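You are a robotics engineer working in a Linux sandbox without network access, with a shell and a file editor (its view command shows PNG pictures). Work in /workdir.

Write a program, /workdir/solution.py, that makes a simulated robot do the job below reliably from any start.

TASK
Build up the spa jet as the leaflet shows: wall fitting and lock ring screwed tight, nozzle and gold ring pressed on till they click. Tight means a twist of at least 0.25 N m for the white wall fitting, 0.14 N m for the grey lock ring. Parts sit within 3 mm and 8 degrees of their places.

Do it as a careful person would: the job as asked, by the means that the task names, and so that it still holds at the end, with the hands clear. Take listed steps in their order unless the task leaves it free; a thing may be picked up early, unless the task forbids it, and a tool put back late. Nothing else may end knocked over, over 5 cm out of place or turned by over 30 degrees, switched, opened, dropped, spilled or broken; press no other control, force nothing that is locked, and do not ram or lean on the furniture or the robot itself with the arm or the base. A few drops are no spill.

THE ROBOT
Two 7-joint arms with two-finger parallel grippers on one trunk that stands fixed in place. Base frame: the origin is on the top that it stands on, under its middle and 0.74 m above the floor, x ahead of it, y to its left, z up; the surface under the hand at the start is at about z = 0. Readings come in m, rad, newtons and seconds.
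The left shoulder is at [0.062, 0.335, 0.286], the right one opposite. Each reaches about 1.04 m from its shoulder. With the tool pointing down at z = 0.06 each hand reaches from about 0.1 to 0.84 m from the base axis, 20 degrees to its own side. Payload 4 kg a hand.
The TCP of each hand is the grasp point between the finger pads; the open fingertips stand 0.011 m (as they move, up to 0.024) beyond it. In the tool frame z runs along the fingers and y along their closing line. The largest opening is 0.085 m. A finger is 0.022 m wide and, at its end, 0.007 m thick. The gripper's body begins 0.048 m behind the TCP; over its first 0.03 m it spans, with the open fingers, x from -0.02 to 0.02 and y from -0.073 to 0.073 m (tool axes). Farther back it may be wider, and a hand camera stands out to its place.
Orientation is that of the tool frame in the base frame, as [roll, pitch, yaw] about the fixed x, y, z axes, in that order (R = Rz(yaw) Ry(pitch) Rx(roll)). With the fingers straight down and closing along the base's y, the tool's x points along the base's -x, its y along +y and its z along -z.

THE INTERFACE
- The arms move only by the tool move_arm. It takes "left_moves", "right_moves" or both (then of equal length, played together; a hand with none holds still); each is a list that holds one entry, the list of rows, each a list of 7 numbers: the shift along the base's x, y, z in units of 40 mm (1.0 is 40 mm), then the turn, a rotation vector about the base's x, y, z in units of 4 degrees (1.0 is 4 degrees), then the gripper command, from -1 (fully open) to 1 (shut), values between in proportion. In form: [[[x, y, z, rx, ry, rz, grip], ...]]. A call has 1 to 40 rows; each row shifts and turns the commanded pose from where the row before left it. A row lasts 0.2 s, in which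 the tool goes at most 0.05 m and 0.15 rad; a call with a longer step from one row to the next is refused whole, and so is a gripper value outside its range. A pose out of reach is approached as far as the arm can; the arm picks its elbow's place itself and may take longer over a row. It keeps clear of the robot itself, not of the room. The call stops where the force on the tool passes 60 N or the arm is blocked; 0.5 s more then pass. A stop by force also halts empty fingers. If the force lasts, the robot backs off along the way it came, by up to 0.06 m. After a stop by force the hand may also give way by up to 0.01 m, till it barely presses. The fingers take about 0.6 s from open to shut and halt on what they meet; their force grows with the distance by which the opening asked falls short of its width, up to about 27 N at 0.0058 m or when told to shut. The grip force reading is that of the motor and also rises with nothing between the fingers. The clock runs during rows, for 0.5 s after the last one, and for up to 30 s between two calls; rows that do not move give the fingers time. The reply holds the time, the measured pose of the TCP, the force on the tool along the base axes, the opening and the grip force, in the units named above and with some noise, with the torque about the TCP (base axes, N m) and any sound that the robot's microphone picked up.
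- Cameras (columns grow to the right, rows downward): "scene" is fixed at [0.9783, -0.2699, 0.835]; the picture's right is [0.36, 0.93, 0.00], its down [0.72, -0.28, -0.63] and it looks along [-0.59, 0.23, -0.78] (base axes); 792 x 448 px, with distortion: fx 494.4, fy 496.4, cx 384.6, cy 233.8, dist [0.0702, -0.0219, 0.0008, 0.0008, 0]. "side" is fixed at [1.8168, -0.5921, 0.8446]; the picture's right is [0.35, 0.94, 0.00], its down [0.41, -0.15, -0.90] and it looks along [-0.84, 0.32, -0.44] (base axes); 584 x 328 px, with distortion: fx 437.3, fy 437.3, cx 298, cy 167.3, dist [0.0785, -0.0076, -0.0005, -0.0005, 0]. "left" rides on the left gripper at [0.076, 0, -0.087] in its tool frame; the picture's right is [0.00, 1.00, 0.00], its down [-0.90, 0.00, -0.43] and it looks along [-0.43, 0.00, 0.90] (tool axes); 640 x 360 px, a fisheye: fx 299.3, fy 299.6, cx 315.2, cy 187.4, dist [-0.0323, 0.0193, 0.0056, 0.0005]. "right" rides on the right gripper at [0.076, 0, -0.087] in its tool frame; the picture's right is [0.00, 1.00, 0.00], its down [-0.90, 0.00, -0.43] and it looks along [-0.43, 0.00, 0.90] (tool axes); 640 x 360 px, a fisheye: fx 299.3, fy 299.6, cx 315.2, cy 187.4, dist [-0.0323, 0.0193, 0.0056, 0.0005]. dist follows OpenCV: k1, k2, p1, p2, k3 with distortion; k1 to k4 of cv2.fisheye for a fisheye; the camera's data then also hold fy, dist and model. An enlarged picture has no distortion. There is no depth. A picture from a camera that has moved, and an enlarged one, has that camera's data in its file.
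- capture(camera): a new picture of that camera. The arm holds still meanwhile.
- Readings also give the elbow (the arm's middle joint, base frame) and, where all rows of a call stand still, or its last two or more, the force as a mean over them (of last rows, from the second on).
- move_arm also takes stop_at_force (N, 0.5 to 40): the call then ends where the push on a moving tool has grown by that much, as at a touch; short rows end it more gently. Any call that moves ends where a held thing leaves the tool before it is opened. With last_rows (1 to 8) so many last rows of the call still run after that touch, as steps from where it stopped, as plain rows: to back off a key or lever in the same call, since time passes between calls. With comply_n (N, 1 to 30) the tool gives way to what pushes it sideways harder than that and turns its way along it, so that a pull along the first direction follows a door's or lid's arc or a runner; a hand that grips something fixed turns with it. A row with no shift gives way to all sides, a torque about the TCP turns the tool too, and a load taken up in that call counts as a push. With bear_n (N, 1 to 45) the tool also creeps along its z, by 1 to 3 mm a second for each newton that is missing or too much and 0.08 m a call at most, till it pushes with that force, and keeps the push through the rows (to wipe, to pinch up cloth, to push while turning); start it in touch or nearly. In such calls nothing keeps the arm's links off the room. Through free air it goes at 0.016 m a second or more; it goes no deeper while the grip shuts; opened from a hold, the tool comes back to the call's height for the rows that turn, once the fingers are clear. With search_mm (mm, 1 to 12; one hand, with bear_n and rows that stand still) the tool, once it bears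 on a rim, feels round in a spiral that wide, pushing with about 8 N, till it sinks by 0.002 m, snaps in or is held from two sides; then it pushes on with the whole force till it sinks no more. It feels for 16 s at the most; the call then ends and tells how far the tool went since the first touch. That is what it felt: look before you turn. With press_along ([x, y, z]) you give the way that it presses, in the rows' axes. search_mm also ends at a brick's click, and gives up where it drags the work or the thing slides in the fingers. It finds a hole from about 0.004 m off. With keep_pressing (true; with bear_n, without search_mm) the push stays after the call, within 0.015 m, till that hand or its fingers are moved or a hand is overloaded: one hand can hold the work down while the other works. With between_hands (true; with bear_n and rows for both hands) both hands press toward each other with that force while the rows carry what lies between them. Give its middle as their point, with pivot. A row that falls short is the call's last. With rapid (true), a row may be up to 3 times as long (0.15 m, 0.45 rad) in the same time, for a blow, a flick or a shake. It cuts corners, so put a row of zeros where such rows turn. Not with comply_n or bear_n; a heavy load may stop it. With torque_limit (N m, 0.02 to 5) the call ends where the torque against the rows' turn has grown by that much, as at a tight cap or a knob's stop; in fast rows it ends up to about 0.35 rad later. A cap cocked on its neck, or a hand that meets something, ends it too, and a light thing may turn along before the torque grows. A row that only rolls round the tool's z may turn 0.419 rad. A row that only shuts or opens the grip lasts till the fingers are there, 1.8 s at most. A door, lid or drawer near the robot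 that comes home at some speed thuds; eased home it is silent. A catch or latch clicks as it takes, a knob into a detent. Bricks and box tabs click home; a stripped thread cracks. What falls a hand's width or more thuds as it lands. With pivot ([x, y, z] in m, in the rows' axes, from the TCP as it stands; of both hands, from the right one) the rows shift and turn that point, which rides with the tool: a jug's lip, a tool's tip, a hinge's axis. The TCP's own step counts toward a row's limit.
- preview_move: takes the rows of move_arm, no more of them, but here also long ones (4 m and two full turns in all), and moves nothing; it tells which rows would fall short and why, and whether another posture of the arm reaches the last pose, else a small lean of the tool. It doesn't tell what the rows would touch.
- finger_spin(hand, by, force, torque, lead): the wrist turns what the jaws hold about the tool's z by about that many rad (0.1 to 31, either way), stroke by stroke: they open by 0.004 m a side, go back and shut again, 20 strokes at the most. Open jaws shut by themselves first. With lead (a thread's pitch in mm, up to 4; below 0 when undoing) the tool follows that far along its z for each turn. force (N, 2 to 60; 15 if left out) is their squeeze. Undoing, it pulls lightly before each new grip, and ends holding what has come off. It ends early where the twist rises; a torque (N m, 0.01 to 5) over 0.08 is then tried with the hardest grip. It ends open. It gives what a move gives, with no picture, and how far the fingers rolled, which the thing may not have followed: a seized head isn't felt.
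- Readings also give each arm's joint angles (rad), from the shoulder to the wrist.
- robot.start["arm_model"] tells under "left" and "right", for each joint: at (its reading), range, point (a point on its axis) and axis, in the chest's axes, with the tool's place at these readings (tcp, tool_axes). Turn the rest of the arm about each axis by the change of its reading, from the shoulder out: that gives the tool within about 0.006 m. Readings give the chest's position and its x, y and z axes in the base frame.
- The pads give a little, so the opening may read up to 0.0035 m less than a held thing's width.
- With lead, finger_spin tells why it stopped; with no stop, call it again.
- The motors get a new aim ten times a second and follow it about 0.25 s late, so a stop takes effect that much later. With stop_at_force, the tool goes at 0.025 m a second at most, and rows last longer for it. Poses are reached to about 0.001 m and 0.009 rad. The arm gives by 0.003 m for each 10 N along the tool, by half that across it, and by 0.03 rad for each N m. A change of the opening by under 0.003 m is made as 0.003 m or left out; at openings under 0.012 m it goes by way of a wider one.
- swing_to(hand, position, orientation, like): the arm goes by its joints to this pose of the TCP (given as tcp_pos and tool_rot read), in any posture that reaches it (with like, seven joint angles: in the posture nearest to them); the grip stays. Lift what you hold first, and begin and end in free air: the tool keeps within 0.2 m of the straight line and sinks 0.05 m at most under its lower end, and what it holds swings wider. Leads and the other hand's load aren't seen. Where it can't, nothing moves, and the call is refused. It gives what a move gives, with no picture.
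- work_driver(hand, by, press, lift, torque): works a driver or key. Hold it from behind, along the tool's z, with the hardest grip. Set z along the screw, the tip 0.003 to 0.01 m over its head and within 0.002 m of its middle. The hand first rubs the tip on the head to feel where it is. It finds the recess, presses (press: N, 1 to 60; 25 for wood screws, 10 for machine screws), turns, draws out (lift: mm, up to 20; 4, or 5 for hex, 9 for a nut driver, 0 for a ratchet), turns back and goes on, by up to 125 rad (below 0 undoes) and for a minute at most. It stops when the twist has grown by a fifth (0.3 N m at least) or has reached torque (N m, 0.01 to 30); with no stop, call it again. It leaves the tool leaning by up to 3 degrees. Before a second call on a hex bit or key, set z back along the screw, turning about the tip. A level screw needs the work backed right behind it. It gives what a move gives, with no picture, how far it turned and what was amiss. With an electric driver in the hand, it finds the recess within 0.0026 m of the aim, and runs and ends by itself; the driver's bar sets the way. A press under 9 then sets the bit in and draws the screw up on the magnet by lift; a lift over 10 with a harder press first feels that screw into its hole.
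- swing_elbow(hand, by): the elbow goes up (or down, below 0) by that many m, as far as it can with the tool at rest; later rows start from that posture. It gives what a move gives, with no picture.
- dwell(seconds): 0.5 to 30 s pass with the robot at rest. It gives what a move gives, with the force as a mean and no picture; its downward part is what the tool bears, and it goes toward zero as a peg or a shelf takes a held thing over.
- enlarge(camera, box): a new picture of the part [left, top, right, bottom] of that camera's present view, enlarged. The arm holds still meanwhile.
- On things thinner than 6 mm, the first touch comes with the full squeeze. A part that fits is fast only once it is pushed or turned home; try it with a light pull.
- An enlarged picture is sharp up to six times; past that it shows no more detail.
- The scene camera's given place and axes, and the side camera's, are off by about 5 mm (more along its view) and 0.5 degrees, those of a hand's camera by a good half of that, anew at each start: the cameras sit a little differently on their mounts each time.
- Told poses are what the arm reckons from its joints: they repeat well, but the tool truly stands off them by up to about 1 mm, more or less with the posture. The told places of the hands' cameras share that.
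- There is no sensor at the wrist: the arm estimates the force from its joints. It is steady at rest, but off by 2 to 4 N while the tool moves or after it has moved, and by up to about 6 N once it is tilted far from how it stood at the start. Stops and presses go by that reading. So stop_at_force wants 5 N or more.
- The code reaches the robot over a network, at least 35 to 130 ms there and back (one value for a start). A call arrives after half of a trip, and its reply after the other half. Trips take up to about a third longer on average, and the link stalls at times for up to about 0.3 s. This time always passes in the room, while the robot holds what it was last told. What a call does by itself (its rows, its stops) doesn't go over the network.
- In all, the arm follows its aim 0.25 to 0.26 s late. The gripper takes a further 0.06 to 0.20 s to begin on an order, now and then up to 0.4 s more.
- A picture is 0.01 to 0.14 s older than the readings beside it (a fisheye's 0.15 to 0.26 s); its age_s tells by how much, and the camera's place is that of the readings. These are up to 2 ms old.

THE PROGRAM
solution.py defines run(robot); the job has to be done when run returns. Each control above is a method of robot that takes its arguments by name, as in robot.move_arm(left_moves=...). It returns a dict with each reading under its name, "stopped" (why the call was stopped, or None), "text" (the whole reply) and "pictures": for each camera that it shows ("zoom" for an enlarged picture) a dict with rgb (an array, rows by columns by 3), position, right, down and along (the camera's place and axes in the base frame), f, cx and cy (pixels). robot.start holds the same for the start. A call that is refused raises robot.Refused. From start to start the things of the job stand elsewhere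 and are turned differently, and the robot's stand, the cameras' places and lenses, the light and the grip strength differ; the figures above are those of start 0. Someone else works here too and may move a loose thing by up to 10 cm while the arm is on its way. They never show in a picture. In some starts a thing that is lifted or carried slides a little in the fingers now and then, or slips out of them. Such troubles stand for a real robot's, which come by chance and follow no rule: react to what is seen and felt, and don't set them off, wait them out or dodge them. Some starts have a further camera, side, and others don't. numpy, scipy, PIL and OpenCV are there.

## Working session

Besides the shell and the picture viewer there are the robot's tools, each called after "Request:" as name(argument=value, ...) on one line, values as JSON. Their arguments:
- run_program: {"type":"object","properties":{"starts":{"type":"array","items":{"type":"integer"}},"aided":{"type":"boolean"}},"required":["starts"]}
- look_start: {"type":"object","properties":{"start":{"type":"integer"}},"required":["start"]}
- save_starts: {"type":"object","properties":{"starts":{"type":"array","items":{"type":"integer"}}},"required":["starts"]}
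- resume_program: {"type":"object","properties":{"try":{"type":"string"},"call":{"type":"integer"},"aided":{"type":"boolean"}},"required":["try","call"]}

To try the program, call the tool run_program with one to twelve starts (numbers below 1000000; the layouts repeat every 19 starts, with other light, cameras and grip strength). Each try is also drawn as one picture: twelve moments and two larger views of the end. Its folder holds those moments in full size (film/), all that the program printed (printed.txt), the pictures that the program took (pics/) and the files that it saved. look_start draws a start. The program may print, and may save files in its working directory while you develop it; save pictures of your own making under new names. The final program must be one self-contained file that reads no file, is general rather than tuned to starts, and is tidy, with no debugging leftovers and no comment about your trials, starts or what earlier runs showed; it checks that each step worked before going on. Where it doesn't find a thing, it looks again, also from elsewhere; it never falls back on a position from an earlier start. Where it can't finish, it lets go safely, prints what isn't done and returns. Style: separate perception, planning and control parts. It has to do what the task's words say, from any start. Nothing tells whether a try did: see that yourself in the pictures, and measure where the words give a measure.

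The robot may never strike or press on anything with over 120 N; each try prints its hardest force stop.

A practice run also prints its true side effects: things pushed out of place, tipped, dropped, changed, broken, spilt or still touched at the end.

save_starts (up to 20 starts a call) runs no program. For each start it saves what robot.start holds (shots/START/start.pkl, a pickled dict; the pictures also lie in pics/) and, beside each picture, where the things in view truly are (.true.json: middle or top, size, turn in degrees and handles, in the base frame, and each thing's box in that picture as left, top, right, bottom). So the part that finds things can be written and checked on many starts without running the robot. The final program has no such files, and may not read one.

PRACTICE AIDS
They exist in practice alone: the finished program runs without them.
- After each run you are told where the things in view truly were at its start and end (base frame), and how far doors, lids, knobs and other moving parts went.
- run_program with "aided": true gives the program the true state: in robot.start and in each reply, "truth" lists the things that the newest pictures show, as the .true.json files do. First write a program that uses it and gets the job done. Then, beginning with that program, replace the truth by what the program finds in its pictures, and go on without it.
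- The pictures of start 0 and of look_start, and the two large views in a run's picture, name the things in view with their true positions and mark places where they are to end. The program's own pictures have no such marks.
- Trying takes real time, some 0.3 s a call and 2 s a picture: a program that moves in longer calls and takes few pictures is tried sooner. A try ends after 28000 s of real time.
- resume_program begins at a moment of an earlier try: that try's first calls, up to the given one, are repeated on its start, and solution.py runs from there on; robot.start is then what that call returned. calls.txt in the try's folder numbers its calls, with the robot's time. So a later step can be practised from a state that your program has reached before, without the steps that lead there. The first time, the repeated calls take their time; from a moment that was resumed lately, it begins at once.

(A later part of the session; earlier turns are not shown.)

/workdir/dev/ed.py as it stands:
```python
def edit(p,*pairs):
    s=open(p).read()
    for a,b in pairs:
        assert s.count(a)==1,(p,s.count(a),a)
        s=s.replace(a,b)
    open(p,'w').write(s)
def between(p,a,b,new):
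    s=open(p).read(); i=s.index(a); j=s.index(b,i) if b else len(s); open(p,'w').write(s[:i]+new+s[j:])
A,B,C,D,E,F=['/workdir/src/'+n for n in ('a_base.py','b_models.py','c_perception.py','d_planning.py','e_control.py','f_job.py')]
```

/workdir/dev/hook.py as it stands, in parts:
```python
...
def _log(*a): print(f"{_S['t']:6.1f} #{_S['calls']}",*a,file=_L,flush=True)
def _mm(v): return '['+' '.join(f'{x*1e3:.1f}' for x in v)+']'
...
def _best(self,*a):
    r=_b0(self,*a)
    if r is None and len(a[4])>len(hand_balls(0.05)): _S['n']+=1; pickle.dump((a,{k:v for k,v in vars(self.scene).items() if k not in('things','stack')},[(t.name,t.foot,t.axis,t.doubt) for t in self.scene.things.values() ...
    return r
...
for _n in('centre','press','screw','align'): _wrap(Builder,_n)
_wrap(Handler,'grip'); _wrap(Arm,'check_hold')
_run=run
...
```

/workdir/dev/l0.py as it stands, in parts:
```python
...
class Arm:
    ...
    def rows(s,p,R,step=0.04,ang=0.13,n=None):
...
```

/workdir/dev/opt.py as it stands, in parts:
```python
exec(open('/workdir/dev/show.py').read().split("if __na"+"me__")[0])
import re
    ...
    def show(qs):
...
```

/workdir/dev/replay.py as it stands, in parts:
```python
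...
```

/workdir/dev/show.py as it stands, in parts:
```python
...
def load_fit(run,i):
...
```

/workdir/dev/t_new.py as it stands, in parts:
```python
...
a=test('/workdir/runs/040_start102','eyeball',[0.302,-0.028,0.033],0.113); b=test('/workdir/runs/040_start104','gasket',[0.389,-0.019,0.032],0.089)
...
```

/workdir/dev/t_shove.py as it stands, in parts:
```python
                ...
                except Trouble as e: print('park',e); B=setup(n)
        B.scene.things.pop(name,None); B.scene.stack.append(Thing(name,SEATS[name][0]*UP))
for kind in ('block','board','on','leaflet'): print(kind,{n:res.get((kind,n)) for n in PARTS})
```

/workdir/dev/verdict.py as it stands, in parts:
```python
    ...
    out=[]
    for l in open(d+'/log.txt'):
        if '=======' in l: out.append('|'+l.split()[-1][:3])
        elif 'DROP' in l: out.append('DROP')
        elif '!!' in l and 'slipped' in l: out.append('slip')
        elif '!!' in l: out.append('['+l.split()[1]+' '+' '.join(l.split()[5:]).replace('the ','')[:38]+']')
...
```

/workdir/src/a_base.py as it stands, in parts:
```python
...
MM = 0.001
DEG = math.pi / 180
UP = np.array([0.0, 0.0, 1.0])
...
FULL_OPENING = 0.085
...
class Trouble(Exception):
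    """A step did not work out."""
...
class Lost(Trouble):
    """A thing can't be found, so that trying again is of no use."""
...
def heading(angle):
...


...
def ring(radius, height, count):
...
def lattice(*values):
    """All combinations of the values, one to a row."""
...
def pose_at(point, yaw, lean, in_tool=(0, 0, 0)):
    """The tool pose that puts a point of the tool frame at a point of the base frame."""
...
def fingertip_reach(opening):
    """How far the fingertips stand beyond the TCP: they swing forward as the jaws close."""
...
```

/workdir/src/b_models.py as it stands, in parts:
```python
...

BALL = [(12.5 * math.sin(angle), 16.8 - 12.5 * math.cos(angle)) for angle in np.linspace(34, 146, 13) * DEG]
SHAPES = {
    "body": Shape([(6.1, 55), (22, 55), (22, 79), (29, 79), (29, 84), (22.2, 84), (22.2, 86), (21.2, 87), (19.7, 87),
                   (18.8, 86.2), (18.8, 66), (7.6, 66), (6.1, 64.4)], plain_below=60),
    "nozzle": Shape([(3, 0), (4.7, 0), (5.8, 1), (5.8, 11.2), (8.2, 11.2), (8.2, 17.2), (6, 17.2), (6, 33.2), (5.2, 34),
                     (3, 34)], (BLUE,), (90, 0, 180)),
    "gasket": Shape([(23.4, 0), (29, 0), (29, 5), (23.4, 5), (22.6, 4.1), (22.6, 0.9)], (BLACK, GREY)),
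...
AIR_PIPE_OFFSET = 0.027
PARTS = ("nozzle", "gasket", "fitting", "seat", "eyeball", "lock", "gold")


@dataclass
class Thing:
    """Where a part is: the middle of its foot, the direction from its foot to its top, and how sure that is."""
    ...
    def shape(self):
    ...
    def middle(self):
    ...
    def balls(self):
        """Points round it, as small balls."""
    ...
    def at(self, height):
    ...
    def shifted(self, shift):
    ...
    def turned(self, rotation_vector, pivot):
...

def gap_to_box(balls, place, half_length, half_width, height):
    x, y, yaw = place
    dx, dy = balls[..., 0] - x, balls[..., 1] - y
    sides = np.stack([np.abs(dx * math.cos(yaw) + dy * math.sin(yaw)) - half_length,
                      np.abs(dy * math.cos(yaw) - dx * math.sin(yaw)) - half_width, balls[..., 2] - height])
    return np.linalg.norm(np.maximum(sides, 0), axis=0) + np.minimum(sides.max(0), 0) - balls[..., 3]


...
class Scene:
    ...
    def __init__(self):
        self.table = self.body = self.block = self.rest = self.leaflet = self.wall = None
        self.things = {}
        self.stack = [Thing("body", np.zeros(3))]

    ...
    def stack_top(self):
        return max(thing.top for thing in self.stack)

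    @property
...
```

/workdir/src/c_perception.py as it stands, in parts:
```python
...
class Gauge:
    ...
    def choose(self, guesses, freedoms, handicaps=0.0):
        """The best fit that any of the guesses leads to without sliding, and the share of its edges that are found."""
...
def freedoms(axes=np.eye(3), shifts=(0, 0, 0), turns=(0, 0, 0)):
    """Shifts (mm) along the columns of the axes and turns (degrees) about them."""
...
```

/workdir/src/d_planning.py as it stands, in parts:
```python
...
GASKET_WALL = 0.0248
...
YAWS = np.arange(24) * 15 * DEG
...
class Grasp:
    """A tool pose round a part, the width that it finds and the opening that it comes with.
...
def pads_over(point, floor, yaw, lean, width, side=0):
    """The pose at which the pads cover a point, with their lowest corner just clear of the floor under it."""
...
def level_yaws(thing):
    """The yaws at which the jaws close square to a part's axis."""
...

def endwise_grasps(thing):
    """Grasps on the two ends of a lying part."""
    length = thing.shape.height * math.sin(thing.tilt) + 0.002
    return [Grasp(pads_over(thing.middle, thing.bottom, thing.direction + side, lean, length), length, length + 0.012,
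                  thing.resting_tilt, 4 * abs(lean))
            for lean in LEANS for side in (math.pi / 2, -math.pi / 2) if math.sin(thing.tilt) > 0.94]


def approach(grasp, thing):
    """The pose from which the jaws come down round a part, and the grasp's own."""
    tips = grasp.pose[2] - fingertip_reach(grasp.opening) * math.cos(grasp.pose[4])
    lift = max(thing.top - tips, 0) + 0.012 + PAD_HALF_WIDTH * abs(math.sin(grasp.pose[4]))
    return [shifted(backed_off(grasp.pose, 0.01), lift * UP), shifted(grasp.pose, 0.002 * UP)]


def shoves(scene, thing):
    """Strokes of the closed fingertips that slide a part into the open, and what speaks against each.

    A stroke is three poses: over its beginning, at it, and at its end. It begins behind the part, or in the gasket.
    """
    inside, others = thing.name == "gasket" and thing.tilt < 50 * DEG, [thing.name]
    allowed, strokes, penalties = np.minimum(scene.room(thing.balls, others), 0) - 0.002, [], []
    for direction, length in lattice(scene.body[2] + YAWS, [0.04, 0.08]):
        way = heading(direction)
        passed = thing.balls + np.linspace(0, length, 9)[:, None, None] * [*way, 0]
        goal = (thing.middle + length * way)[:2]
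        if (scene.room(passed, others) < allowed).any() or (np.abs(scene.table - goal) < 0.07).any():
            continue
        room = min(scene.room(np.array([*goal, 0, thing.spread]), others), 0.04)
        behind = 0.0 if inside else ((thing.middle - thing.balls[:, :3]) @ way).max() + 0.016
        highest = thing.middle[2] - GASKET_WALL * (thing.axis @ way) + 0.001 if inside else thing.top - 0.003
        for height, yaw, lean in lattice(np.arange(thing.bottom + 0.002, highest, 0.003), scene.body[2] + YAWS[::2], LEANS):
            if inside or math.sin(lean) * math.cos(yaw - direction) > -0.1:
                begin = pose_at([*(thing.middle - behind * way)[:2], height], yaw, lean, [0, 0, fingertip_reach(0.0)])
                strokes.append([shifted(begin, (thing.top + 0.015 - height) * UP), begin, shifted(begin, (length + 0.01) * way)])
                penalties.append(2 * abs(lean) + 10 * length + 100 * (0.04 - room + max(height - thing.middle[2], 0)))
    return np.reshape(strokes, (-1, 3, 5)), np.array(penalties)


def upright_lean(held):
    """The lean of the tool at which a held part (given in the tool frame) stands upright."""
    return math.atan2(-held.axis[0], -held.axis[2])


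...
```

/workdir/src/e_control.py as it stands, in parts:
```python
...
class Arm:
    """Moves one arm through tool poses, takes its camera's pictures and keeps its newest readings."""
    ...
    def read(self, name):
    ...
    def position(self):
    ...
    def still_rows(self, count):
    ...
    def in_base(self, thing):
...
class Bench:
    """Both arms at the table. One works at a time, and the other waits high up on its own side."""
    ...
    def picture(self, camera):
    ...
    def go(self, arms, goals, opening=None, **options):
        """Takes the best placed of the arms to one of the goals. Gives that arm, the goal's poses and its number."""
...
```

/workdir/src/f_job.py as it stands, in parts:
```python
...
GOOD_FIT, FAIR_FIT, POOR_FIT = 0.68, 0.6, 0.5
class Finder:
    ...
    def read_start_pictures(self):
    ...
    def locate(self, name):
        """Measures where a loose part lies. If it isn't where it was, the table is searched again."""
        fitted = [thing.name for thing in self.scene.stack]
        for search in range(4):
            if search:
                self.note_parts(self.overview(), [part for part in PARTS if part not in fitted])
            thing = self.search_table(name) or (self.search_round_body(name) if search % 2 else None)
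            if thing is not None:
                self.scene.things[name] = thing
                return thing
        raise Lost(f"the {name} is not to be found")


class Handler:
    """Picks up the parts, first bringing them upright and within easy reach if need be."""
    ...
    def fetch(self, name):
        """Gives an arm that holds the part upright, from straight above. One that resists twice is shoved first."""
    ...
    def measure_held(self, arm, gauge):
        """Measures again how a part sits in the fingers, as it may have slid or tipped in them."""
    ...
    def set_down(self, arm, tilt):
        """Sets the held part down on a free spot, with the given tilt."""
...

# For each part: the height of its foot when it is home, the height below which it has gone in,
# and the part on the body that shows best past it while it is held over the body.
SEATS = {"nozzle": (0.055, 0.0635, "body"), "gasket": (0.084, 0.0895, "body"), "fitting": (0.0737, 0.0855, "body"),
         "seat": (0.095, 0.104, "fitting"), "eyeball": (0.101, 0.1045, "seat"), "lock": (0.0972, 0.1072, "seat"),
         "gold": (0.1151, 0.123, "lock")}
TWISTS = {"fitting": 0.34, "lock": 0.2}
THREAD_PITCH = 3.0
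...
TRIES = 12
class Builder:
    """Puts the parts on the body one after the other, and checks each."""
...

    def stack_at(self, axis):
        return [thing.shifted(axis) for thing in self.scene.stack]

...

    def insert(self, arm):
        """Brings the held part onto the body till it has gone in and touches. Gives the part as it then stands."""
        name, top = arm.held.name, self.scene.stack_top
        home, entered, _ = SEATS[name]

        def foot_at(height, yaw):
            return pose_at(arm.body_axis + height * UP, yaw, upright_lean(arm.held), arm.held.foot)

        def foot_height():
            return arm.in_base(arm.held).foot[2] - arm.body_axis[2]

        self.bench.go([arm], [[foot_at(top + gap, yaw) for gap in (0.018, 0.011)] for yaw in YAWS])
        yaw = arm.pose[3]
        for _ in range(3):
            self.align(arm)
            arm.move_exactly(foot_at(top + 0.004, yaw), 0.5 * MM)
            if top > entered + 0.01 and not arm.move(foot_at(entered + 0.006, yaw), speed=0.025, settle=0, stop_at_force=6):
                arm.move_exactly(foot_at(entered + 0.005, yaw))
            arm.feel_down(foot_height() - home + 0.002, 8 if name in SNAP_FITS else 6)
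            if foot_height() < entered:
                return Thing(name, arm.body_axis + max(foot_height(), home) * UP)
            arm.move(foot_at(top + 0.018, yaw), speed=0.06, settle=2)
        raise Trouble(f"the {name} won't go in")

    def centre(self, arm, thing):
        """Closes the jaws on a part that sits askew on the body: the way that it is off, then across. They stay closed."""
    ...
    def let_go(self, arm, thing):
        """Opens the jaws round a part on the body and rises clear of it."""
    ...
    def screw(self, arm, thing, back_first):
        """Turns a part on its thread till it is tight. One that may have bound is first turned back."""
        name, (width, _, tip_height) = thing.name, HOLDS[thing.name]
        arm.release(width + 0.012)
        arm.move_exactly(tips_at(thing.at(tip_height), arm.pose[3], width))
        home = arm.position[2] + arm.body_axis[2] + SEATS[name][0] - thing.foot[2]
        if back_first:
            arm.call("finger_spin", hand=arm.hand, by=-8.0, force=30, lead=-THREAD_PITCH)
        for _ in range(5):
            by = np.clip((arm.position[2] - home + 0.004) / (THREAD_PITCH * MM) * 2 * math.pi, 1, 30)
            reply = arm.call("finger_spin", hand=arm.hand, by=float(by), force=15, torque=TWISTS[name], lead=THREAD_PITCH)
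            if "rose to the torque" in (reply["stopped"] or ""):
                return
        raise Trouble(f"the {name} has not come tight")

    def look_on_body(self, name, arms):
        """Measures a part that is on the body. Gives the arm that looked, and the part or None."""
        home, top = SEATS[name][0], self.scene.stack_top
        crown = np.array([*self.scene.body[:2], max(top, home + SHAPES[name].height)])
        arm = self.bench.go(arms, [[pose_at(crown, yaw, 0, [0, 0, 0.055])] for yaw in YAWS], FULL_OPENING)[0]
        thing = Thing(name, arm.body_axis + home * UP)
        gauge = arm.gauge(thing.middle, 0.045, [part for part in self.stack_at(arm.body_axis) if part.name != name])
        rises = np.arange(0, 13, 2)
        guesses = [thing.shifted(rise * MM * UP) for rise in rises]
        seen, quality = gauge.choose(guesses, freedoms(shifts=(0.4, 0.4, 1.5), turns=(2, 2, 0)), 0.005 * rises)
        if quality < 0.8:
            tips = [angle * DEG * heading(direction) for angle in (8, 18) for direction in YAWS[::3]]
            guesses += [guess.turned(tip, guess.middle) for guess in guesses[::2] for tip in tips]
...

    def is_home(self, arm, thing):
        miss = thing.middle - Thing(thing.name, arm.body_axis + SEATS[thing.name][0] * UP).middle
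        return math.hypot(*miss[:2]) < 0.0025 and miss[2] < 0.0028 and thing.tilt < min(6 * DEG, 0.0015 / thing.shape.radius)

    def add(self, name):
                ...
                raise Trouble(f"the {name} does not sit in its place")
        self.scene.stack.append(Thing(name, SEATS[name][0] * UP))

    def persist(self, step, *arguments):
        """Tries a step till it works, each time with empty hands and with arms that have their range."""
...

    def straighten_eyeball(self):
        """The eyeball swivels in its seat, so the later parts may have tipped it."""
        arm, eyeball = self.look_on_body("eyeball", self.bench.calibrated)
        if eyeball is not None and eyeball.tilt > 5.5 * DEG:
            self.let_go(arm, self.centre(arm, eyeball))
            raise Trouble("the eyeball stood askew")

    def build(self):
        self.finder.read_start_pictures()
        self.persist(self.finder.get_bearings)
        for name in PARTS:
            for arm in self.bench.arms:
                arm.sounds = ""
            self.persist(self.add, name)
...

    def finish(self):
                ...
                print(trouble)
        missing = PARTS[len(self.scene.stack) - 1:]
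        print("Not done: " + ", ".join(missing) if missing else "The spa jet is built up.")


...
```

```bash
cd /workdir && python3 - <<'E'
exec(open('dev/ed.py').read())
between(D,'def endwise_grasps','def approach','''def spanning_grasps(thing):
    """Grasps on the two ends of a lying part, or right across the gasket."""
    lying = math.sin(thing.tilt) > 0.94
    width = thing.shape.height * math.sin(thing.tilt) + 0.002 if lying else 2 * thing.shape.radius
    return [Grasp(pads_over(thing.middle, thing.bottom, yaw + lying * math.pi / 2, lean, width), width, width + 0.012,
                  thing.resting_tilt, 4 * abs(lean))
            for lean in LEANS for yaw in level_yaws(thing) if lying or thing.name == "gasket"]


''')
edit(F,('endwise_grasps','spanning_grasps'))
between(D,'def shoves','def upright_lean','''def shoves(scene, thing):
    """Strokes of the closed fingertips that slide a part into the open, and what speaks against each.

    A stroke is three poses: over its beginning, at it, and at its end. It begins behind the part, or in the gasket.
    """
    gasket, others = thing.name == "gasket", [thing.name]
    allowed, strokes, penalties = np.minimum(scene.room(thing.balls, others), 0) - 0.002, [], []
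    for direction, length, side in lattice(scene.body[2] + YAWS, [0.04, 0.08], [-1, 1] if gasket else [-1]):
        way = heading(direction)
        passed = thing.balls + np.linspace(0, length, 9)[:, None, None] * [*way, 0]
        goal = (thing.middle + length * way)[:2]
        if (scene.room(passed, others) < allowed).any() or (np.abs(scene.table - goal) < 0.07).any():
            continue
        room = min(scene.room(np.array([*goal, 0, thing.spread]), others), 0.04)
        reach = ((thing.middle - thing.balls[:, :3]) @ way).max()
        if side > 0 and reach < 0.018:
            continue
        start = thing.middle - (side < 0) * (reach + 0.016) * way
        highest = thing.middle[2] - side * GASKET_WALL * (thing.axis @ way) + 0.001 if gasket else thing.top - 0.003
        for height, yaw, lean in lattice(np.arange(thing.bottom + 0.002, highest, 0.003), scene.body[2] + YAWS[::2], LEANS):
            if side > 0 or math.sin(lean) * math.cos(yaw - direction) > -0.1:
                begin = pose_at([*start[:2], height], yaw, lean, [0, 0, fingertip_reach(0.0)])
                strokes.append([shifted(begin, (thing.top + 0.015 - height) * UP), begin, shifted(begin, (length + 0.01) * way)])
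                penalties.append(2 * abs(lean) + 10 * length + 100 * (0.04 - room + max(height - thing.middle[2], 0)))
    return np.reshape(strokes, (-1, 3, 5)), np.array(penalties)


''')
E
cat > dev/t_eye5.py <<'E'
exec(open('/workdir/dev/show.py').read().split("if __na"+"me__")[0])
import re,time
for run in sorted(glob.glob('/workdir/runs/0[34]*')):
    try: L=open(run+'/log.txt').read()
    except: continue
    if '=== gold' not in L: continue
    for m in re.finditer(r'choose7 g\d+/(\d+) eyeball.*ttilt(\d+)',L[L.index('=== gold'):]):
        g,t,F=load_fit(run,int(m.group(1)))
        if 'gold' not in [o.name for o in g.others]: continue
        t0=time.time()
        stack=g.others; gold=stack[-1]; eye=Thing('eyeball',gold.foot+(0.101-0.1151)*UP)
        g.others=stack[:-1]+[eye]
        shifts = np.vstack([np.zeros(3), lattice([-1, 1], [-1, 1], [-1.5, 1.5])])
        seen,q=g.choose([gold.shifted(s*MM) for s in shifts],freedoms(shifts=(0.7,0.7,0.7)),0.03*shifts.any(axis=1))
        d=seen.foot-gold.foot; g.others=[o.shifted(d) for o in stack]; eye=eye.shifted(d)
        tips=np.vstack([np.zeros(3)]+[ring(a*DEG,0,2*a) for a in (3,6,9,13,18)])
        e,qe=g.choose([eye.turned(tip,eye.at(0.0168)) for tip in tips],freedoms(turns=(2,2,0),shifts=(0,0,0.5)))
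        print(run[14:],'true',m.group(2),'gold',np.round(d*1e3,1),round(q,2),'tilt %.1f q%.2f dz%.1f'%(e.tilt/DEG,qe,(e.top-eye.top)*1e3),'%.1fs'%(time.time()-t0))
E
python3 dev/t_eye5.py
```

```text
034_start13 true 1 gold [ 0.1  0.8 -1.4] 0.96 tilt 1.5 q0.90 dz1.4 2.5s
034_start16 true 1 gold [ 0.4 -0.2 -0.7] 0.93 tilt 1.3 q0.86 dz0.7 2.5s
034_start17 true 1 gold [-0.3 -0.2 -1.3] 0.99 tilt 2.2 q0.93 dz0.8 2.6s
034_start18 true 1 gold [ 0.   0.2 -0.4] 0.97 tilt 0.9 q0.91 dz1.2 2.4s
034_start5 true 0 gold [-0.3  0.2 -0.7] 0.99 tilt 1.0 q0.94 dz0.9 2.5s
035_start10 true 1 gold [ 0.   0.2 -0.8] 0.96 tilt 3.9 q0.86 dz1.4 2.4s
035_start123456 true 1 gold [ 0.1 -0.2 -0.7] 0.95 tilt 1.8 q0.91 dz0.5 2.4s
035_start35 true 1 gold [ 0.   0.1 -0.8] 0.95 tilt 3.0 q0.89 dz1.4 2.5s
035_start5001 true 1 gold [-0.2  0.1 -0.8] 0.99 tilt 2.3 q0.89 dz1.2 2.5s
035_start9 true 2 gold [ 0.  -0.2 -0.6] 0.96 tilt 3.5 q0.90 dz1.6 2.6s
035_start9 true 1 gold [-0.1 -0.3 -0.6] 0.97 tilt 3.1 q0.86 dz1.3 2.6s
040_start105 true 3 gold [-0.3  0.2 -1.1] 0.97 tilt 4.5 q0.91 dz1.5 2.5s
040_start106 true 3 gold [ 0.4 -0.3 -1.2] 0.97 tilt 3.1 q0.85 dz1.3 2.5s
041_start102 true 2 gold [ 0.1  0.  -0.9] 0.96 tilt 2.4 q0.89 dz1.2 2.6s
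041_start104 true 1 gold [-0.4  0.1 -1.5] 0.95 tilt 0.4 q0.93 dz1.6 2.6s
042_start201 true 1 gold [-0.3 -0.2 -0.7] 0.95 tilt 0.9 q0.91 dz1.1 2.6s
042_start203 true 1 gold [-0.2 -0.3 -0.8] 0.96 tilt 2.2 q0.94 dz1.4 2.5s
042_start203 true 3 gold [ 0.   0.5 -1.4] 0.98 tilt 3.4 q0.92 dz1.3 2.5s
042_start204 true 0 gold [-0.3  0.4 -0.4] 0.96 tilt 0.9 q0.92 dz1.6 2.5s
042_start205 true 1 gold [ 0.3  0.3 -1.3] 0.97 tilt 1.3 q0.95 dz1.2 2.5s
042_start206 true 1 gold [ 0.5 -0.2 -1.2] 0.96 tilt 1.0 q0.91 dz1.1 2.4s
042_start207 true 2 gold [-0.2  0.3 -1. ] 0.95 tilt 2.3 q0.93 dz1.5 2.5s
042_start208 true 1 gold [-0.   0.2 -1.2] 0.98 tilt 3.2 q0.92 dz1.4 2.4s
042_start209 true 2 gold [-0.4 -0.1 -1.2] 0.97 tilt 2.4 q0.93 dz1.2 2.4s
042_start210 true 1 gold [ 0.2  0.1 -1. ] 0.97 tilt 2.7 q0.92 dz1.5 2.5s
042_start210 true 2 gold [ 0.4  0.3 -1. ] 0.98 tilt 3.0 q0.93 dz1.8 2.5s
042_start210 true 2 gold [ 0.2  0.7 -1.2] 0.96 tilt 2.2 q0.91 dz1.6 2.5s
042_start211 true 1 gold [-0.7  0.6 -1.8] 0.97 tilt 0.6 q0.93 dz1.2 2.4s
042_start212 true 1 gold [-0.1  0.5 -0.6] 0.96 tilt 2.1 q0.92 dz1.1 2.2s
```

```bash
cd /workdir && python3 - <<'E'
exec(open('dev/ed.py').read())
between(F,'    def stack_at(self','    def insert(self','''    def register(self, arm, gauge, name, others=()):
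        """Corrects where an arm has the body's axis by how a part on the body shows in a picture."""
        mark, stack = self.scene.on_body(name, arm.body_axis)
        gauge.others = stack + list(others)
        shifts = np.vstack([np.zeros(3), lattice([-1, 1], [-1, 1], [-1.5, 1.5])])
        seen, quality = gauge.choose([mark.shifted(shift * MM) for shift in shifts], freedoms(shifts=(0.7, 0.7, 0.7)),
                                     0.03 * shifts.any(axis=1))
        if quality > FAIR_FIT:
            arm.body_axis = arm.body_axis + seen.foot - mark.foot

    def align(self, arm):
        """Measures the held part and the body in one picture, so that the arm's own errors cancel."""
        gauge = arm.gauge((arm.in_base(arm.held).middle + arm.body_axis + 0.09 * UP) / 2, 0.05)
        thing = self.handler.measure_held(arm, gauge)
        if thing is None or abs(upright_lean(arm.held)) > 15 * DEG:
            raise Trouble(f"the {arm.held.name} has slid too far in the fingers")
        self.register(arm, gauge, MARKS[thing.name], [thing])

''')
between(F,'    def look_on_body(self','        rises = np.arange','''    def go_over_body(self, name, arms):
        """Takes a hand to where it sees a part on the body from close by. Gives the arm and its picture."""
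        top = max(self.scene.stack_top, Thing(name, HOMES[name] * UP).top)
        goals = [[pose_at([*self.scene.body[:2], top], yaw, 0, [0, 0, 0.055])] for yaw in YAWS]
        arm = self.bench.go(arms, goals, FULL_OPENING)[0]
        thing, others = self.scene.on_body(name, arm.body_axis)
        return arm, arm.gauge(thing.middle, 0.045, others)

    def look_on_body(self, name, arms):
        """Measures a part that is on the body. Gives the arm that looked, and the part or None."""
        arm, gauge = self.go_over_body(name, arms)
        thing = at_home(name, arm.body_axis)
''')
between(F,'    def straighten_eyeball','    def build(self','''    def straighten_eyeball(self):
        """The eyeball swivels in its seat, so the later parts may have tipped it."""
        arm, gauge = self.go_over_body("gold", self.bench.calibrated)
        self.register(arm, gauge, "gold")
        eyeball, gauge.others = self.scene.on_body("eyeball", arm.body_axis)
        tips = np.vstack([np.zeros(3)] + [ring(angle * DEG, 0, 2 * angle) for angle in (3, 6, 9, 13, 18)])
        eyeball, quality = gauge.choose([eyeball.turned(tip, eyeball.at(BALL_HEIGHT * MM)) for tip in tips],
                                        freedoms(shifts=(0, 0, 0.5), turns=(2, 2, 0)))
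        if quality > GOOD_FIT and eyeball.tilt > 5.5 * DEG:
            self.let_go(arm, self.centre(arm, eyeball))
            raise Trouble("the eyeball stood askew")

''')
between(F,'# For each part: the height of its foot when it is home','TWISTS =','''# For each part: the height of its foot below which it has gone in, and the part on the body
# that shows best past it while it is held over the body.
ENTRIES = {"nozzle": 0.0635, "gasket": 0.0895, "fitting": 0.0855, "seat": 0.104, "eyeball": 0.1045, "lock": 0.1072,
           "gold": 0.123}
MARKS = {"nozzle": "body", "gasket": "body", "fitting": "body", "seat": "fitting", "eyeball": "seat", "lock": "seat",
         "gold": "lock"}
''')
edit(F,('''        name, top = arm.held.name, self.scene.stack_top
        home, entered, _ = SEATS[name]
''','''        name, top = arm.held.name, self.scene.stack_top
        home, entered = HOMES[name], ENTRIES[name]
'''),
('home = arm.position[2] + arm.body_axis[2] + SEATS[name][0] - thing.foot[2]','home = arm.position[2] + at_home(name, arm.body_axis).foot[2] - thing.foot[2]'),
('Thing(thing.name, arm.body_axis + SEATS[thing.name][0] * UP).middle','at_home(thing.name, arm.body_axis).middle'),
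('self.scene.stack.append(Thing(name, SEATS[name][0] * UP))','self.scene.stack.append(name)'),
('Thing(name, HOMES[name] * UP).top','at_home(name).top'),
('''        fitted = [thing.name for thing in self.scene.stack]
''',''),('if part not in fitted]','if part not in self.scene.stack]'),
('missing = PARTS[len(self.scene.stack) - 1:]','missing = [name for name in PARTS if name not in self.scene.stack]'))
edit(B,('''BALL = [(12.5 * math.sin(angle), 16.8 - 12.5''','''BALL_HEIGHT = 16.8
BALL = [(12.5 * math.sin(angle), BALL_HEIGHT - 12.5'''),
('''PARTS = ("nozzle", "gasket", "fitting", "seat", "eyeball", "lock", "gold")
''','''PARTS = ("nozzle", "gasket", "fitting", "seat", "eyeball", "lock", "gold")
# The height of each part's foot in the finished jet.
HOMES = {"body": 0.0, "nozzle": 0.055, "gasket": 0.084, "fitting": 0.0737, "seat": 0.095, "eyeball": 0.101,
         "lock": 0.0972, "gold": 0.1151}
'''),
('''def gap_to_box(''','''def at_home(name, body_axis=0.0):
    return Thing(name, body_axis + HOMES[name] * UP)


def gap_to_box('''),
('''self.stack = [Thing("body", np.zeros(3))]''','''self.stack = ["body"]'''),
('''        return max(thing.top for thing in self.stack)
''','''        return max(HOMES[name] + SHAPES[name].height for name in self.stack)

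    def on_body(self, name, body_axis):
        """A part in its place on the body, and the other parts that are there."""
        return at_home(name, body_axis), [at_home(other, body_axis) for other in self.stack if other != name]
'''))
E
sed -i 's/B.scene.stack.append(Thing(name,SEATS\[name\]\[0\]\*UP))/B.scene.stack.append(name)/g' dev/sim.py dev/t_shove.py
sed -i 's/\[(t.name,t.foot) for t in self.scene.stack\]/list(self.scene.stack)/' dev/hook.py
grep -n "SEATS\|stack_at\|\.stack\b" src/*.py dev/replay.py dev/hook.py dev/t_new.py | cut -c1-160
cat > dev/e14.py <<'E'


# experiment: drop parts again and again along their carry, to exercise the recovery
DROPS=4
_follow0=Bench.follow; _send0=Arm.send
def _send(self,rows,**o):
    if getattr(self,'_drop',False) and len(rows)>5:
        self._drop=False; k=int(_rng.integers(3,len(rows)-1)); rows=[list(r) for r in rows[:k+2]]
        for r in rows[k:]: r[6]=float(np.clip(1-2*(self.opening+0.012)/FULL_OPENING,-1,1))
        _send0(self,rows,**o); _log('#### DROP',self.held.name,_mm(self.position),'body',_mm(self.body_axis[:2]))
        r=_send0(self,self.still_rows(1)); _send0(self,self.still_rows(1)); self.dropped,self.held=self.in_base(self.held),None; raise Trouble('slipped')
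    return _send0(self,rows,**o)
Arm.send=_send
_insert0=Builder.insert; _home={}; _left={}
_pick0=Handler.pick
def _pick(self,thing):
    _home.setdefault(thing.name,thing.middle); return _pick0(self,thing)
Handler.pick=_pick
def _insert(self,arm):
    global _rng
    name=arm.held.name
    if not _left: _rng=np.random.default_rng(int(abs(self.scene.body[0])*1e7))
    _left.setdefault(name,DROPS)
    if _left[name]:
        _left[name]-=1; _budget[0]=12; _log('#### HELD',name)
        with contextlib.suppress(OutOfReach):
            self.bench.go([arm],[[pose_at([*_home[name][:2],0.04],yaw,upright_lean(arm.held),arm.held.foot)] for yaw in YAWS])
        arm._drop=True
        try: self.bench.go([arm],[[pose_at(arm.body_axis+(self.scene.stack_top+0.018)*UP,yaw,upright_lean(arm.held),arm.held.foot)] for yaw in YAWS])
        finally: arm._drop=False
    else: _log('#### HELD',name)
    return _insert0(self,arm)
Builder.insert=_insert
_budget=[12]; TRIES=60
_add0=Builder.add
def _add(self,name):
    _budget[0]-=1
    if _budget[0]<3: raise Lost('budget')
    return _add0(self,name)
Builder.add=_add
def _build(B):
    B.finder.read_start_pictures(); B.persist(B.finder.get_bearings); broken=False
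    for name in PARTS:
        for arm in B.bench.arms: arm.sounds=""
        _budget[0]=12
        try:
            if broken:
                def step():
                    _budget[0]-=1
                    if _budget[0]<3: raise Lost('budget')
                    arm=B.handler.fetch(name)
                    if _left.get(name,1): _insert(B,arm)
                    _log('#### HELD',name); B.handler.set_down(arm,0.0)
                B.persist(step)
            else: B.persist(B.add,name)
        except Trouble as e:
            broken=True; _log('#### FATAL',name,e)
    if not broken: B.persist(B.straighten_eyeball)
Builder.build=_build
_print=print
def print(*a,**k):
    if k or not str(a[0]).startswith('Setback'): _print(*a,**k)
E
sed -i "s/        elif 'DROP' in l: out.append('DROP')/        elif 'DROP' in l: out.append('D')\n        elif 'FATAL' in l: out.append('FATAL#'+l.split()[1][1:])\n        elif 'shove' in l and '!!' not in l: out.append('shove')/; s/out.append('slip')/out.append('slip' if out[-1]!='D' else '')/" dev/verdict.py
sed -i "s/^_wrap(Handler,'grip');/_wrap(Handler,'shove',lambda s,r,t:_th(t)); _wrap(Handler,'grip');/" dev/hook.py
./build.sh dev/hook.py dev/e14.py; python3 dev/sim.py plain 0 2
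```

```text
src/a_base.py:65:    return np.stack(np.meshgrid(*values, indexing="ij"), -1).reshape(-1, len(values))
src/a_base.py:71:    x = np.stack([-cy * cl, -sy * cl, -sl], -1)
src/a_base.py:72:    y = np.stack([-sy, cy, 0 * cy], -1)
src/a_base.py:73:    z = np.stack([cy * sl, sy * sl, -cl], -1)
src/a_base.py:74:    return np.stack([x, y, z], -1)
src/b_models.py:180:    sides = np.stack([np.abs(dx * math.cos(yaw) + dy * math.sin(yaw)) - half_length,
src/b_models.py:186:    sides = np.stack([np.hypot(balls[..., 0] - centre[0], balls[..., 1] - centre[1]) - radius, balls[..., 2] - height])
src/b_models.py:196:        self.stack = ["body"]
src/b_models.py:200:        return max(HOMES[name] + SHAPES[name].height for name in self.stack)
src/b_models.py:204:        return at_home(name, body_axis), [at_home(other, body_axis) for other in self.stack if other != name]
src/b_models.py:230:            sides = np.stack([section, np.abs(along) - 0.21])
src/c_perception.py:93:    return np.stack(np.broadcast_arrays(x + points[:, 0] * np.cos(yaw) - points[:, 1] * np.sin(yaw),
src/d_planning.py:41:        return rotation @ self.tcp + offset, rotation @ self.tool, np.stack(points, 1), np.stack(axes, 1)
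src/f_job.py:179:                self.note_parts(self.overview(), [part for part in PARTS if part not in self.scene.stack])
src/f_job.py:502:        self.scene.stack.append(name)
src/f_job.py:551:        missing = [name for name in PARTS if name not in self.scene.stack]
dev/hook.py:77:    if r is None and len(a[4])>len(hand_balls(0.05)): _S['n']+=1; pickle.dump((a,{k:v for k,v in vars(self.scene).items() if k not in('things','s
dev/t_new.py:4:    S.stack.append(Thing('seat',(top-0.018)*UP))
dev/t_new.py:12:    flat=np.stack(np.meshgrid(*(np.arange(l,h,0.003) for l,h in S.table.T),[true[2]]),-1)[:,:,0]
0 13s gold:r15 ->0.55,-0.18 r0
1 19s gasket:r-15 ->0.47,-0.30 r0 gold:l30 ->0.47,-0.30 r0
plain bad 0 of 14
```

Request:
run_program(starts=[301,302,303,304], aided=true)

```text
start 301: the program ran to its end; ended at 5364 s after 2559 calls; force stops 0; side effects: none; picture: runs/044_start301/film.png
truly, at the start (base frame, m): black gasket middle [0.28, -0.003, 0.011], turned -5.0 degrees; red ball seat middle [0.978, 0.06, 0.009], turned 103.0 degrees; silver eyeball middle [0.299, -0.178, 0.021], turned 68.0 degrees; blue nozzle middle [0.623, 0.071, 0.009], turned -107.0 degrees; white wall fitting middle [0.568, -0.192, 0.018], turned 1.0 degrees; grey lock ring middle [0.51, 0.077, 0.015], turned 45.0 degrees; gold face ring middle [0.906, 0.044, 0.009], turned 164.0 degrees; spa jet leaflet middle [0.611, 0.239, 0.133], turned 2.0 degrees; jet parts block middle [0.41, -0.016, 0.008], turned 0.0 degrees; gasket rest middle [0.28, -0.003, 0.004], turned -5.0 degrees
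truly, at the end (base frame, m): black gasket middle [0.265, -0.025, 0.009], turned 0.0 degrees; red ball seat middle [1.127, -0.193, 0.016], turned -173.0 degrees; silver eyeball middle [0.609, -0.021, 0.092], turned 95.0 degrees; blue nozzle middle [0.601, -0.017, 0.072], turned -76.0 degrees; white wall fitting middle [0.54, -0.173, 0.018], turned -16.0 degrees; grey lock ring middle [0.264, 0.124, 0.015], turned 15.0 degrees; gold face ring middle [0.441, -0.274, 0.009], turned -165.0 degrees
Not done: nozzle, gasket, fitting, seat, eyeball, lock, gold

start 302: the program ran to its end; ended at 2731 s after 1523 calls; force stops 0; side effects: none; picture: runs/044_start302/film.png
truly, at the start (base frame, m): black gasket middle [0.121, -0.051, 0.011], turned -10.0 degrees; red ball seat middle [0.704, 0.08, 0.009], turned 99.0 degrees; silver eyeball middle [0.46, 0.108, 0.021], turned -116.0 degrees; blue nozzle middle [0.127, 0.045, 0.009], turned -11.0 degrees; white wall fitting middle [0.41, -0.142, 0.018], turned -82.0 degrees; grey lock ring middle [0.761, -0.141, 0.015], turned -68.0 degrees; gold face ring middle [0.528, -0.221, 0.009], turned -155.0 degrees; spa jet leaflet middle [0.541, 0.265, 0.133], turned 1.0 degrees; jet parts block middle [0.26, -0.016, 0.008], turned 0.0 degrees; gasket rest middle [0.121, -0.051, 0.004], turned -10.0 degrees
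truly, at the end (base frame, m): black gasket middle [0.45, -0.016, 0.087], turned 71.0 degrees; red ball seat middle [0.45, -0.016, 0.104], turned 111.0 degrees; silver eyeball middle [0.45, -0.016, 0.122], turned 115.0 degrees; blue nozzle middle [0.45, -0.016, 0.072], turned -152.0 degrees; white wall fitting middle [0.45, -0.016, 0.091], turned -99.0 degrees; grey lock ring middle [0.45, -0.016, 0.112], turned 72.0 degrees; gold face ring middle [0.45, -0.016, 0.124], turned -86.0 degrees
The spa jet is built up.

start 303: the program ran to its end; ended at 4391 s after 2087 calls; force stops 0; side effects: none; picture: runs/044_start303/film.png
truly, at the start (base frame, m): black gasket middle [0.204, 0.366, 0.011], turned -108.0 degrees; red ball seat middle [0.042, -0.148, 0.009], turned -141.0 degrees; silver eyeball middle [0.316, 0.318, 0.021], turned 78.0 degrees; blue nozzle middle [0.314, -0.051, 0.009], turned -31.0 degrees; white wall fitting middle [0.059, 0.121, 0.018], turned 58.0 degrees; grey lock ring middle [0.287, -0.118, 0.015], turned 102.0 degrees; gold face ring middle [0.204, -0.363, 0.009], turned 169.0 degrees; spa jet leaflet middle [0.514, -0.044, 0.133], turned -100.0 degrees; jet parts block middle [0.234, 0.24, 0.008], turned -90.0 degrees; gasket rest middle [0.204, 0.366, 0.004], turned -108.0 degrees
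truly, at the end (base frame, m): black gasket middle [0.234, 0.049, 0.087], turned 0.0 degrees; red ball seat middle [0.548, 0.454, 0.009], turned -128.0 degrees; silver eyeball middle [0.45, 0.294, 0.021], turned -46.0 degrees; blue nozzle middle [0.234, 0.05, 0.073], turned -171.0 degrees; white wall fitting middle [0.234, 0.05, 0.091], turned 18.0 degrees; grey lock ring middle [0.2, -0.155, 0.015], turned 129.0 degrees; gold face ring middle [0.218, -0.161, 0.027], turned -162.0 degrees
Not done: seat, eyeball, lock, gold

start 304: the program ran to its end; ended at 5696 s after 2400 calls; force stops 0; side effects: jet seat on the floor; jet lock on the floor; picture: runs/044_start304/film.png
truly, at the start (base frame, m): black gasket middle [0.157, -0.121, 0.011], turned 10.0 degrees; red ball seat middle [0.501, -0.16, 0.009], turned -139.0 degrees; silver eyeball middle [0.382, -0.119, 0.021], turned 43.0 degrees; blue nozzle middle [0.396, 0.126, 0.009], turned -115.0 degrees; white wall fitting middle [0.156, 0.074, 0.018], turned -98.0 degrees; grey lock ring middle [0.631, 0.025, 0.015], turned 102.0 degrees; gold face ring middle [0.726, -0.006, 0.009], turned 83.0 degrees; spa jet leaflet middle [0.498, 0.283, 0.133], turned 6.0 degrees; jet parts block middle [0.26, -0.016, 0.008], turned 0.0 degrees
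truly, at the end (base frame, m): black gasket middle [0.45, -0.017, 0.087], turned -55.0 degrees; red ball seat middle [1.22, 0.361, -0.724], turned -88.0 degrees; silver eyeball middle [0.444, -0.015, 0.11], turned 66.0 degrees; blue nozzle middle [0.45, -0.016, 0.072], turned -148.0 degrees; white wall fitting middle [0.45, -0.016, 0.091], turned -117.0 degrees; grey lock ring middle [1.415, 0.404, -0.715], turned -142.0 degrees; gold face ring middle [0.451, -0.184, 0.009], turned -150.0 degrees
Not done: seat, eyeball, lock, gold
```

```bash
cd /workdir; python3 dev/verdict.py 044 | cut -c1-2500; grep -c DROP runs/044_*/log.txt; grep FATAL runs/044_*/log.txt
```

```text
044_start301 |noz D  |noz ov ov ov [#264 nozzle is not to be found] FATAL#264 D  ov ov D  ov D  [#514 gasket does not sit well in fingers] D  ov [#635 fingers met something beside gasket] ov [#695 gasket has been moved] ov [#757 gasket has been moved] ov [#856 fingers met something beside gasket] shove ov ov ov D  D  ov D  ov slip ov D  D  ov D  D  ov [#1374 there is no safe route] ov [#1443 there is no safe route] ov [#1453 there is no safe route] [#1453 there is no safe route] [#1497 seat is not to be found] FATAL#1497 D  ov [#1586 eyeball has been moved] ov [#1632 eyeball has been moved] [#1653 jaws did not close on eyeball as expec] [#1667 eyeball has been moved] ov [#1751 eyeball has been moved] ov [#1829 eyeball has been moved] ov [#1908 eyeball has been moved] ov [#1935 there is no safe route] [#1998 eyeball has been moved] [#2005 fingers can't get at eyeball] FATAL#2006 D  ov D  ov D  ov D  D  D  ov D  ov D  ov
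044_start302 |noz D  |noz [#86 fingers can't get at nozzle] |noz [#90 fingers can't get at nozzle] |noz shove [#105 fingers can't get at nozzle] |noz [#109 fingers can't get at nozzle] |noz shove D  |noz ov [#208 fingers can't get at nozzle] |noz [#212 fingers can't get at nozzle] |noz shove D  |noz ov D  |noz |gas D  |gas ov [#472 jaws did not close on gasket as expect] |gas [#485 fingers can't get at gasket] |gas [#492 fingers can't get at gasket] |gas shove ov D  |gas D  |gas D  |gas ov [#666 fingers met something beside gasket] |gas [#676 fingers met something beside gasket] |gas shove [#706 gasket has slid too far in fingers] |gas |fit D  |fit |sea D  |sea D  |sea |eye D  |eye D  |eye D  |eye |loc D  |loc D  |loc ov D  |loc D  |loc ov |gol D  |gol D  |gol ov D  |gol ov D  |gol ov
044_start303 |noz D  |noz ov D  |noz ov D  |noz D  |noz ov [#380 fingers can't get at nozzle] |noz [#384 fingers can't get at nozzle] |noz shove |gas D  |gas ov D  |gas slip |gas D  |gas D  |gas |fit ov D  |fit ov D  |fit |sea D  |sea D  |sea ov D  |sea D  |sea ov [#993 fingers can't get at seat] |sea [#997 fingers can't get at seat] |sea [#1001 fingers can't get at seat] |sea [#1005 there is no safe route] |sea [#1009 fingers can't get at seat] |sea [#1013 fingers can't get at seat] |sea ov [#1047 fingers can't get at seat] |sea ov ov ov [#1192 seat is not to be found] FATAL#1192 D  ov D  ov [#1305 fingers can't get at eyeball] [#1309 fingers can't get at eyeball] shove D  D  D  ov D  D  ov D  D  ov ov ov [#2086 gold is not to be found] FATAL#2086
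044_start304 |noz D  |noz D  |noz ov D  |noz ov D  |noz |gas D  |gas ov slip |gas slip |gas shove D  |gas ov D  |gas [#416 jaws did not close on gasket as expect] |gas D  |gas ov |fit D  |fit D  |fit ov D  |fit ov D  |fit |sea D  |sea ov D  |sea ov ov ov [#1029 seat is not to be found] FATAL#1029 D  ov [#1064 there is no safe route] [#1064 there is no safe route] ov [#1154 there is no safe route] ov [#1280 eyeball is not to be found] FATAL#1280 D  ov [#1335 fingers can't get at lock] ov ov ov [#1446 lock has been moved] ov ov ov [#1561 left arm can't get out of way] [#1568 left arm fell short] ov D  D  ov [#1684 lock has been moved] ov [#1741 fingers can't get at lock] ov [#1785 lock has been moved] ov [#1829 lock has been moved] ov [#1867 lock has been moved] ov ov ov [#1951 lock has been moved] ov [#2017 lock has been moved] [#2024 lock has been moved] ov ov ov [#2139 lock is not to be found] FATAL#2139 D  D  D  ov [#2249 gold has been moved] [#2262 gold has been moved] shove D  ov ov
runs/044_start301/log.txt:21
runs/044_start302/log.txt:22
runs/044_start303/log.txt:23
runs/044_start304/log.txt:22
runs/044_start301/log.txt: 598.9 #264 #### FATAL nozzle the nozzle is not to be found
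runs/044_start301/log.txt:3165.6 #1497 #### FATAL seat the seat is not to be found
runs/044_start301/log.txt:4485.0 #2006 #### FATAL eyeball budget
runs/044_start303/log.txt:2564.1 #1192 #### FATAL seat the seat is not to be found
runs/044_start303/log.txt:4380.3 #2086 #### FATAL gold the gold is not to be found
runs/044_start304/log.txt:2086.9 #1029 #### FATAL seat the seat is not to be found
runs/044_start304/log.txt:2779.8 #1280 #### FATAL eyeball the eyeball is not to be found
runs/044_start304/log.txt:5230.7 #2139 #### FATAL lock the lock is not to be found
```

```bash
cd /workdir && echo 301noz; grep -m1 -A5 "DROP nozzle" runs/044_start301/log.txt | cut -c1-170; echo 303seat; grep -B5 "#993 .*get at" runs/044_start303/log.txt | cut -c1-170;  grep -B3 "#1047 .*get at" runs/044_start303/log.txt | cut -c1-170; grep survey runs/044_start303/log.txt | cut -c1-80; echo 304lock; awk '/#128[0-9] .*FATAL/{f=1} f' runs/044_start304/log.txt | grep "DROP\|!!\|lock.*q0.[7-9]" | cut -c1-150 | head -30
```

```text
301noz
 167.3 #104 #### DROP nozzle [599.1 -15.2 156.6] body [599.9 -15.4]
 169.2 #106   !! move Trouble slipped
 169.2 #106 add =========== nozzle
 172.8 #109    choose7 g23/23 nozzle foot[599.7 -15.4 62.3] tilt0.7 err[-1.3 0.8 7.3] ttilt89 q0.53 moved [-0.2 -0.0 7.3]
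 172.8 #109    measure g23/24 nozzle foot[603.7 -18.0 49.9] tilt9.5 err[5.1 -0.5 -5.3] ttilt89 q0.62
 172.8 #109   look_on_body left None
303seat
1981.7 #989   hover left [194.4 24.5] 0.18 yaw120 lean0
1988.1 #991   hover left [232.3 88.3] 0.075 yaw-90 lean-0
1988.1 #993    measure g179/234 seat foot[231.8 86.7 27.6] tilt87.1 err[5.8 36.1 -84.9] ttilt36 q0.66
1988.1 #993    measure g179/235 seat foot[251.2 84.1 16.1] tilt90.6 err[7.2 34.1 -97.0] ttilt36 q0.71
1988.1 #993    measure g179/236 seat foot[251.1 84.5 17.9] tilt90.7 err[7.1 34.4 -95.2] ttilt36 q0.68
1988.1 #993   !! pick OutOfReach the fingers can't get at the seat
2159.7 #1047    measure g189/264 seat foot[251.1 88.7 27.4] tilt86.1 err[25.0 38.3 -85.0] ttilt36 q0.72
2159.7 #1047    measure g189/265 seat foot[251.3 96.0 15.8] tilt88.8 err[25.3 45.4 -97.1] ttilt36 q0.60
2159.7 #1047    measure g189/266 seat foot[230.4 133.0 65.6] tilt104.0 err[-4.6 91.7 -49.6] ttilt36 q0.80
2159.7 #1047   !! pick OutOfReach the fingers can't get at the seat
  29.9 #11   survey body[0.235 0.048 4.712] seat[44.0 -149.4] nozzle[312.4 -51.0
304lock
2788.6 #1283    measure g233/436 lock foot[630.3 25.8 -0.1] tilt0.0 err[-0.7 0.8 -0.5] ttilt0 q0.91
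2794.8 #1286    measure g234/437 lock foot[630.3 25.5 -0.0] tilt0.0 err[-0.7 0.5 -0.4] ttilt0 q0.91
2799.3 #1290    measure g235/438 lock foot[630.2 25.8 0.0] tilt0.0 err[-0.8 0.8 -0.4] ttilt0 q0.90
2802.2 #1293    measure g236/439 lock foot[629.8 25.4 -0.1] tilt0.5 err[-0.2 0.6 -0.5] ttilt0 q0.92
2809.7 #1296 #### DROP lock [450.9 -15.1 154.6] body [449.9 -15.5]
2811.8 #1298   !! move Trouble slipped
2918.1 #1335    measure g239/446 lock foot[400.9 0.8 37.2] tilt90.4 err[-39.0 4.2 -80.9] ttilt22 q0.73
2918.1 #1335    measure g239/447 lock foot[404.7 0.9 25.0] tilt90.3 err[-35.3 4.3 -93.1] ttilt22 q0.72
2918.1 #1335    measure g239/448 lock foot[396.7 0.7 47.3] tilt90.3 err[-43.2 4.1 -70.7] ttilt22 q0.77
2918.1 #1335   !! pick OutOfReach the fingers can't get at the lock
2935.2 #1339    measure g240/451 lock foot[354.1 -5.3 64.8] tilt78.3 err[-71.6 12.8 -50.2] ttilt22 q0.81
2974.7 #1354    measure g241/453 lock foot[472.7 38.2 55.6] tilt94.4 err[32.6 70.7 -63.5] ttilt22 q0.78
3061.3 #1381    measure g244/462 lock foot[430.1 23.5 26.4] tilt89.7 err[-9.8 26.9 -91.5] ttilt22 q0.82
3069.7 #1384    measure g245/465 lock foot[355.3 -14.4 68.8] tilt80.5 err[-70.3 3.7 -46.8] ttilt22 q0.79
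3210.8 #1433    measure g251/483 lock foot[400.0 -3.0 45.5] tilt103.9 err[-41.9 -2.2 -75.0] ttilt21 q0.77
3239.2 #1442    measure g254/490 lock foot[267.1 -113.7 40.9] tilt93.7 err[-177.1 -88.1 -78.0] ttilt21 q0.71
3239.2 #1442    measure g254/491 lock foot[265.7 -114.7 25.9] tilt93.6 err[-178.6 -89.1 -93.0] ttilt21 q0.73
3258.7 #1446   !! confirm Trouble the lock has been moved
3263.0 #1450    measure g256/496 lock foot[259.9 -78.3 36.1] tilt70.3 err[-184.0 -81.0 -77.0] ttilt21 q0.72
3308.4 #1465    measure g257/498 lock foot[470.1 40.3 70.0] tilt95.2 err[26.1 65.9 -49.4] ttilt21 q0.77
3380.5 #1489    measure g258/501 lock foot[462.1 2.1 75.8] tilt106.7 err[18.1 27.0 -46.4] ttilt21 q0.84
3610.6 #1558    measure g269/530 lock foot[477.7 17.4 73.4] tilt105.3 err[33.8 14.3 -48.4] ttilt21 q0.91
3624.8 #1561   !! park OutOfReach the left arm can't get out of the way
3643.8 #1565    measure g271/536 lock foot[426.8 54.3 66.7] tilt72.6 err[-17.1 51.4 -46.9] ttilt21 q0.82
3656.7 #1568   !! move Trouble the left arm fell short
3698.1 #1585    measure g272/539 lock foot[293.2 -9.1 11.8] tilt29.1 err[-0.7 0.1 -0.4] ttilt29 q0.96
3714.0 #1593    measure g274/541 lock foot[293.0 -9.0 12.1] tilt29.7 err[-0.7 0.2 -0.2] ttilt29 q0.99
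3716.6 #1596    measure g275/542 lock foot[293.0 -9.0 12.0] tilt29.7 err[-0.8 0.1 -0.3] ttilt29 q0.98
3722.3 #1599    choose1 g276/543 lock foot[449.4 -184.6 30.6] tilt0.1 err[0.3 0.4 -0.8] ttilt0 q0.96 moved [0.4 0.2 -0.0]
3738.2 #1611    measure g277/544 lock foot[449.9 -185.2 0.1] tilt0.0 err[-0.1 0.8 -0.3] ttilt0 q0.88
```

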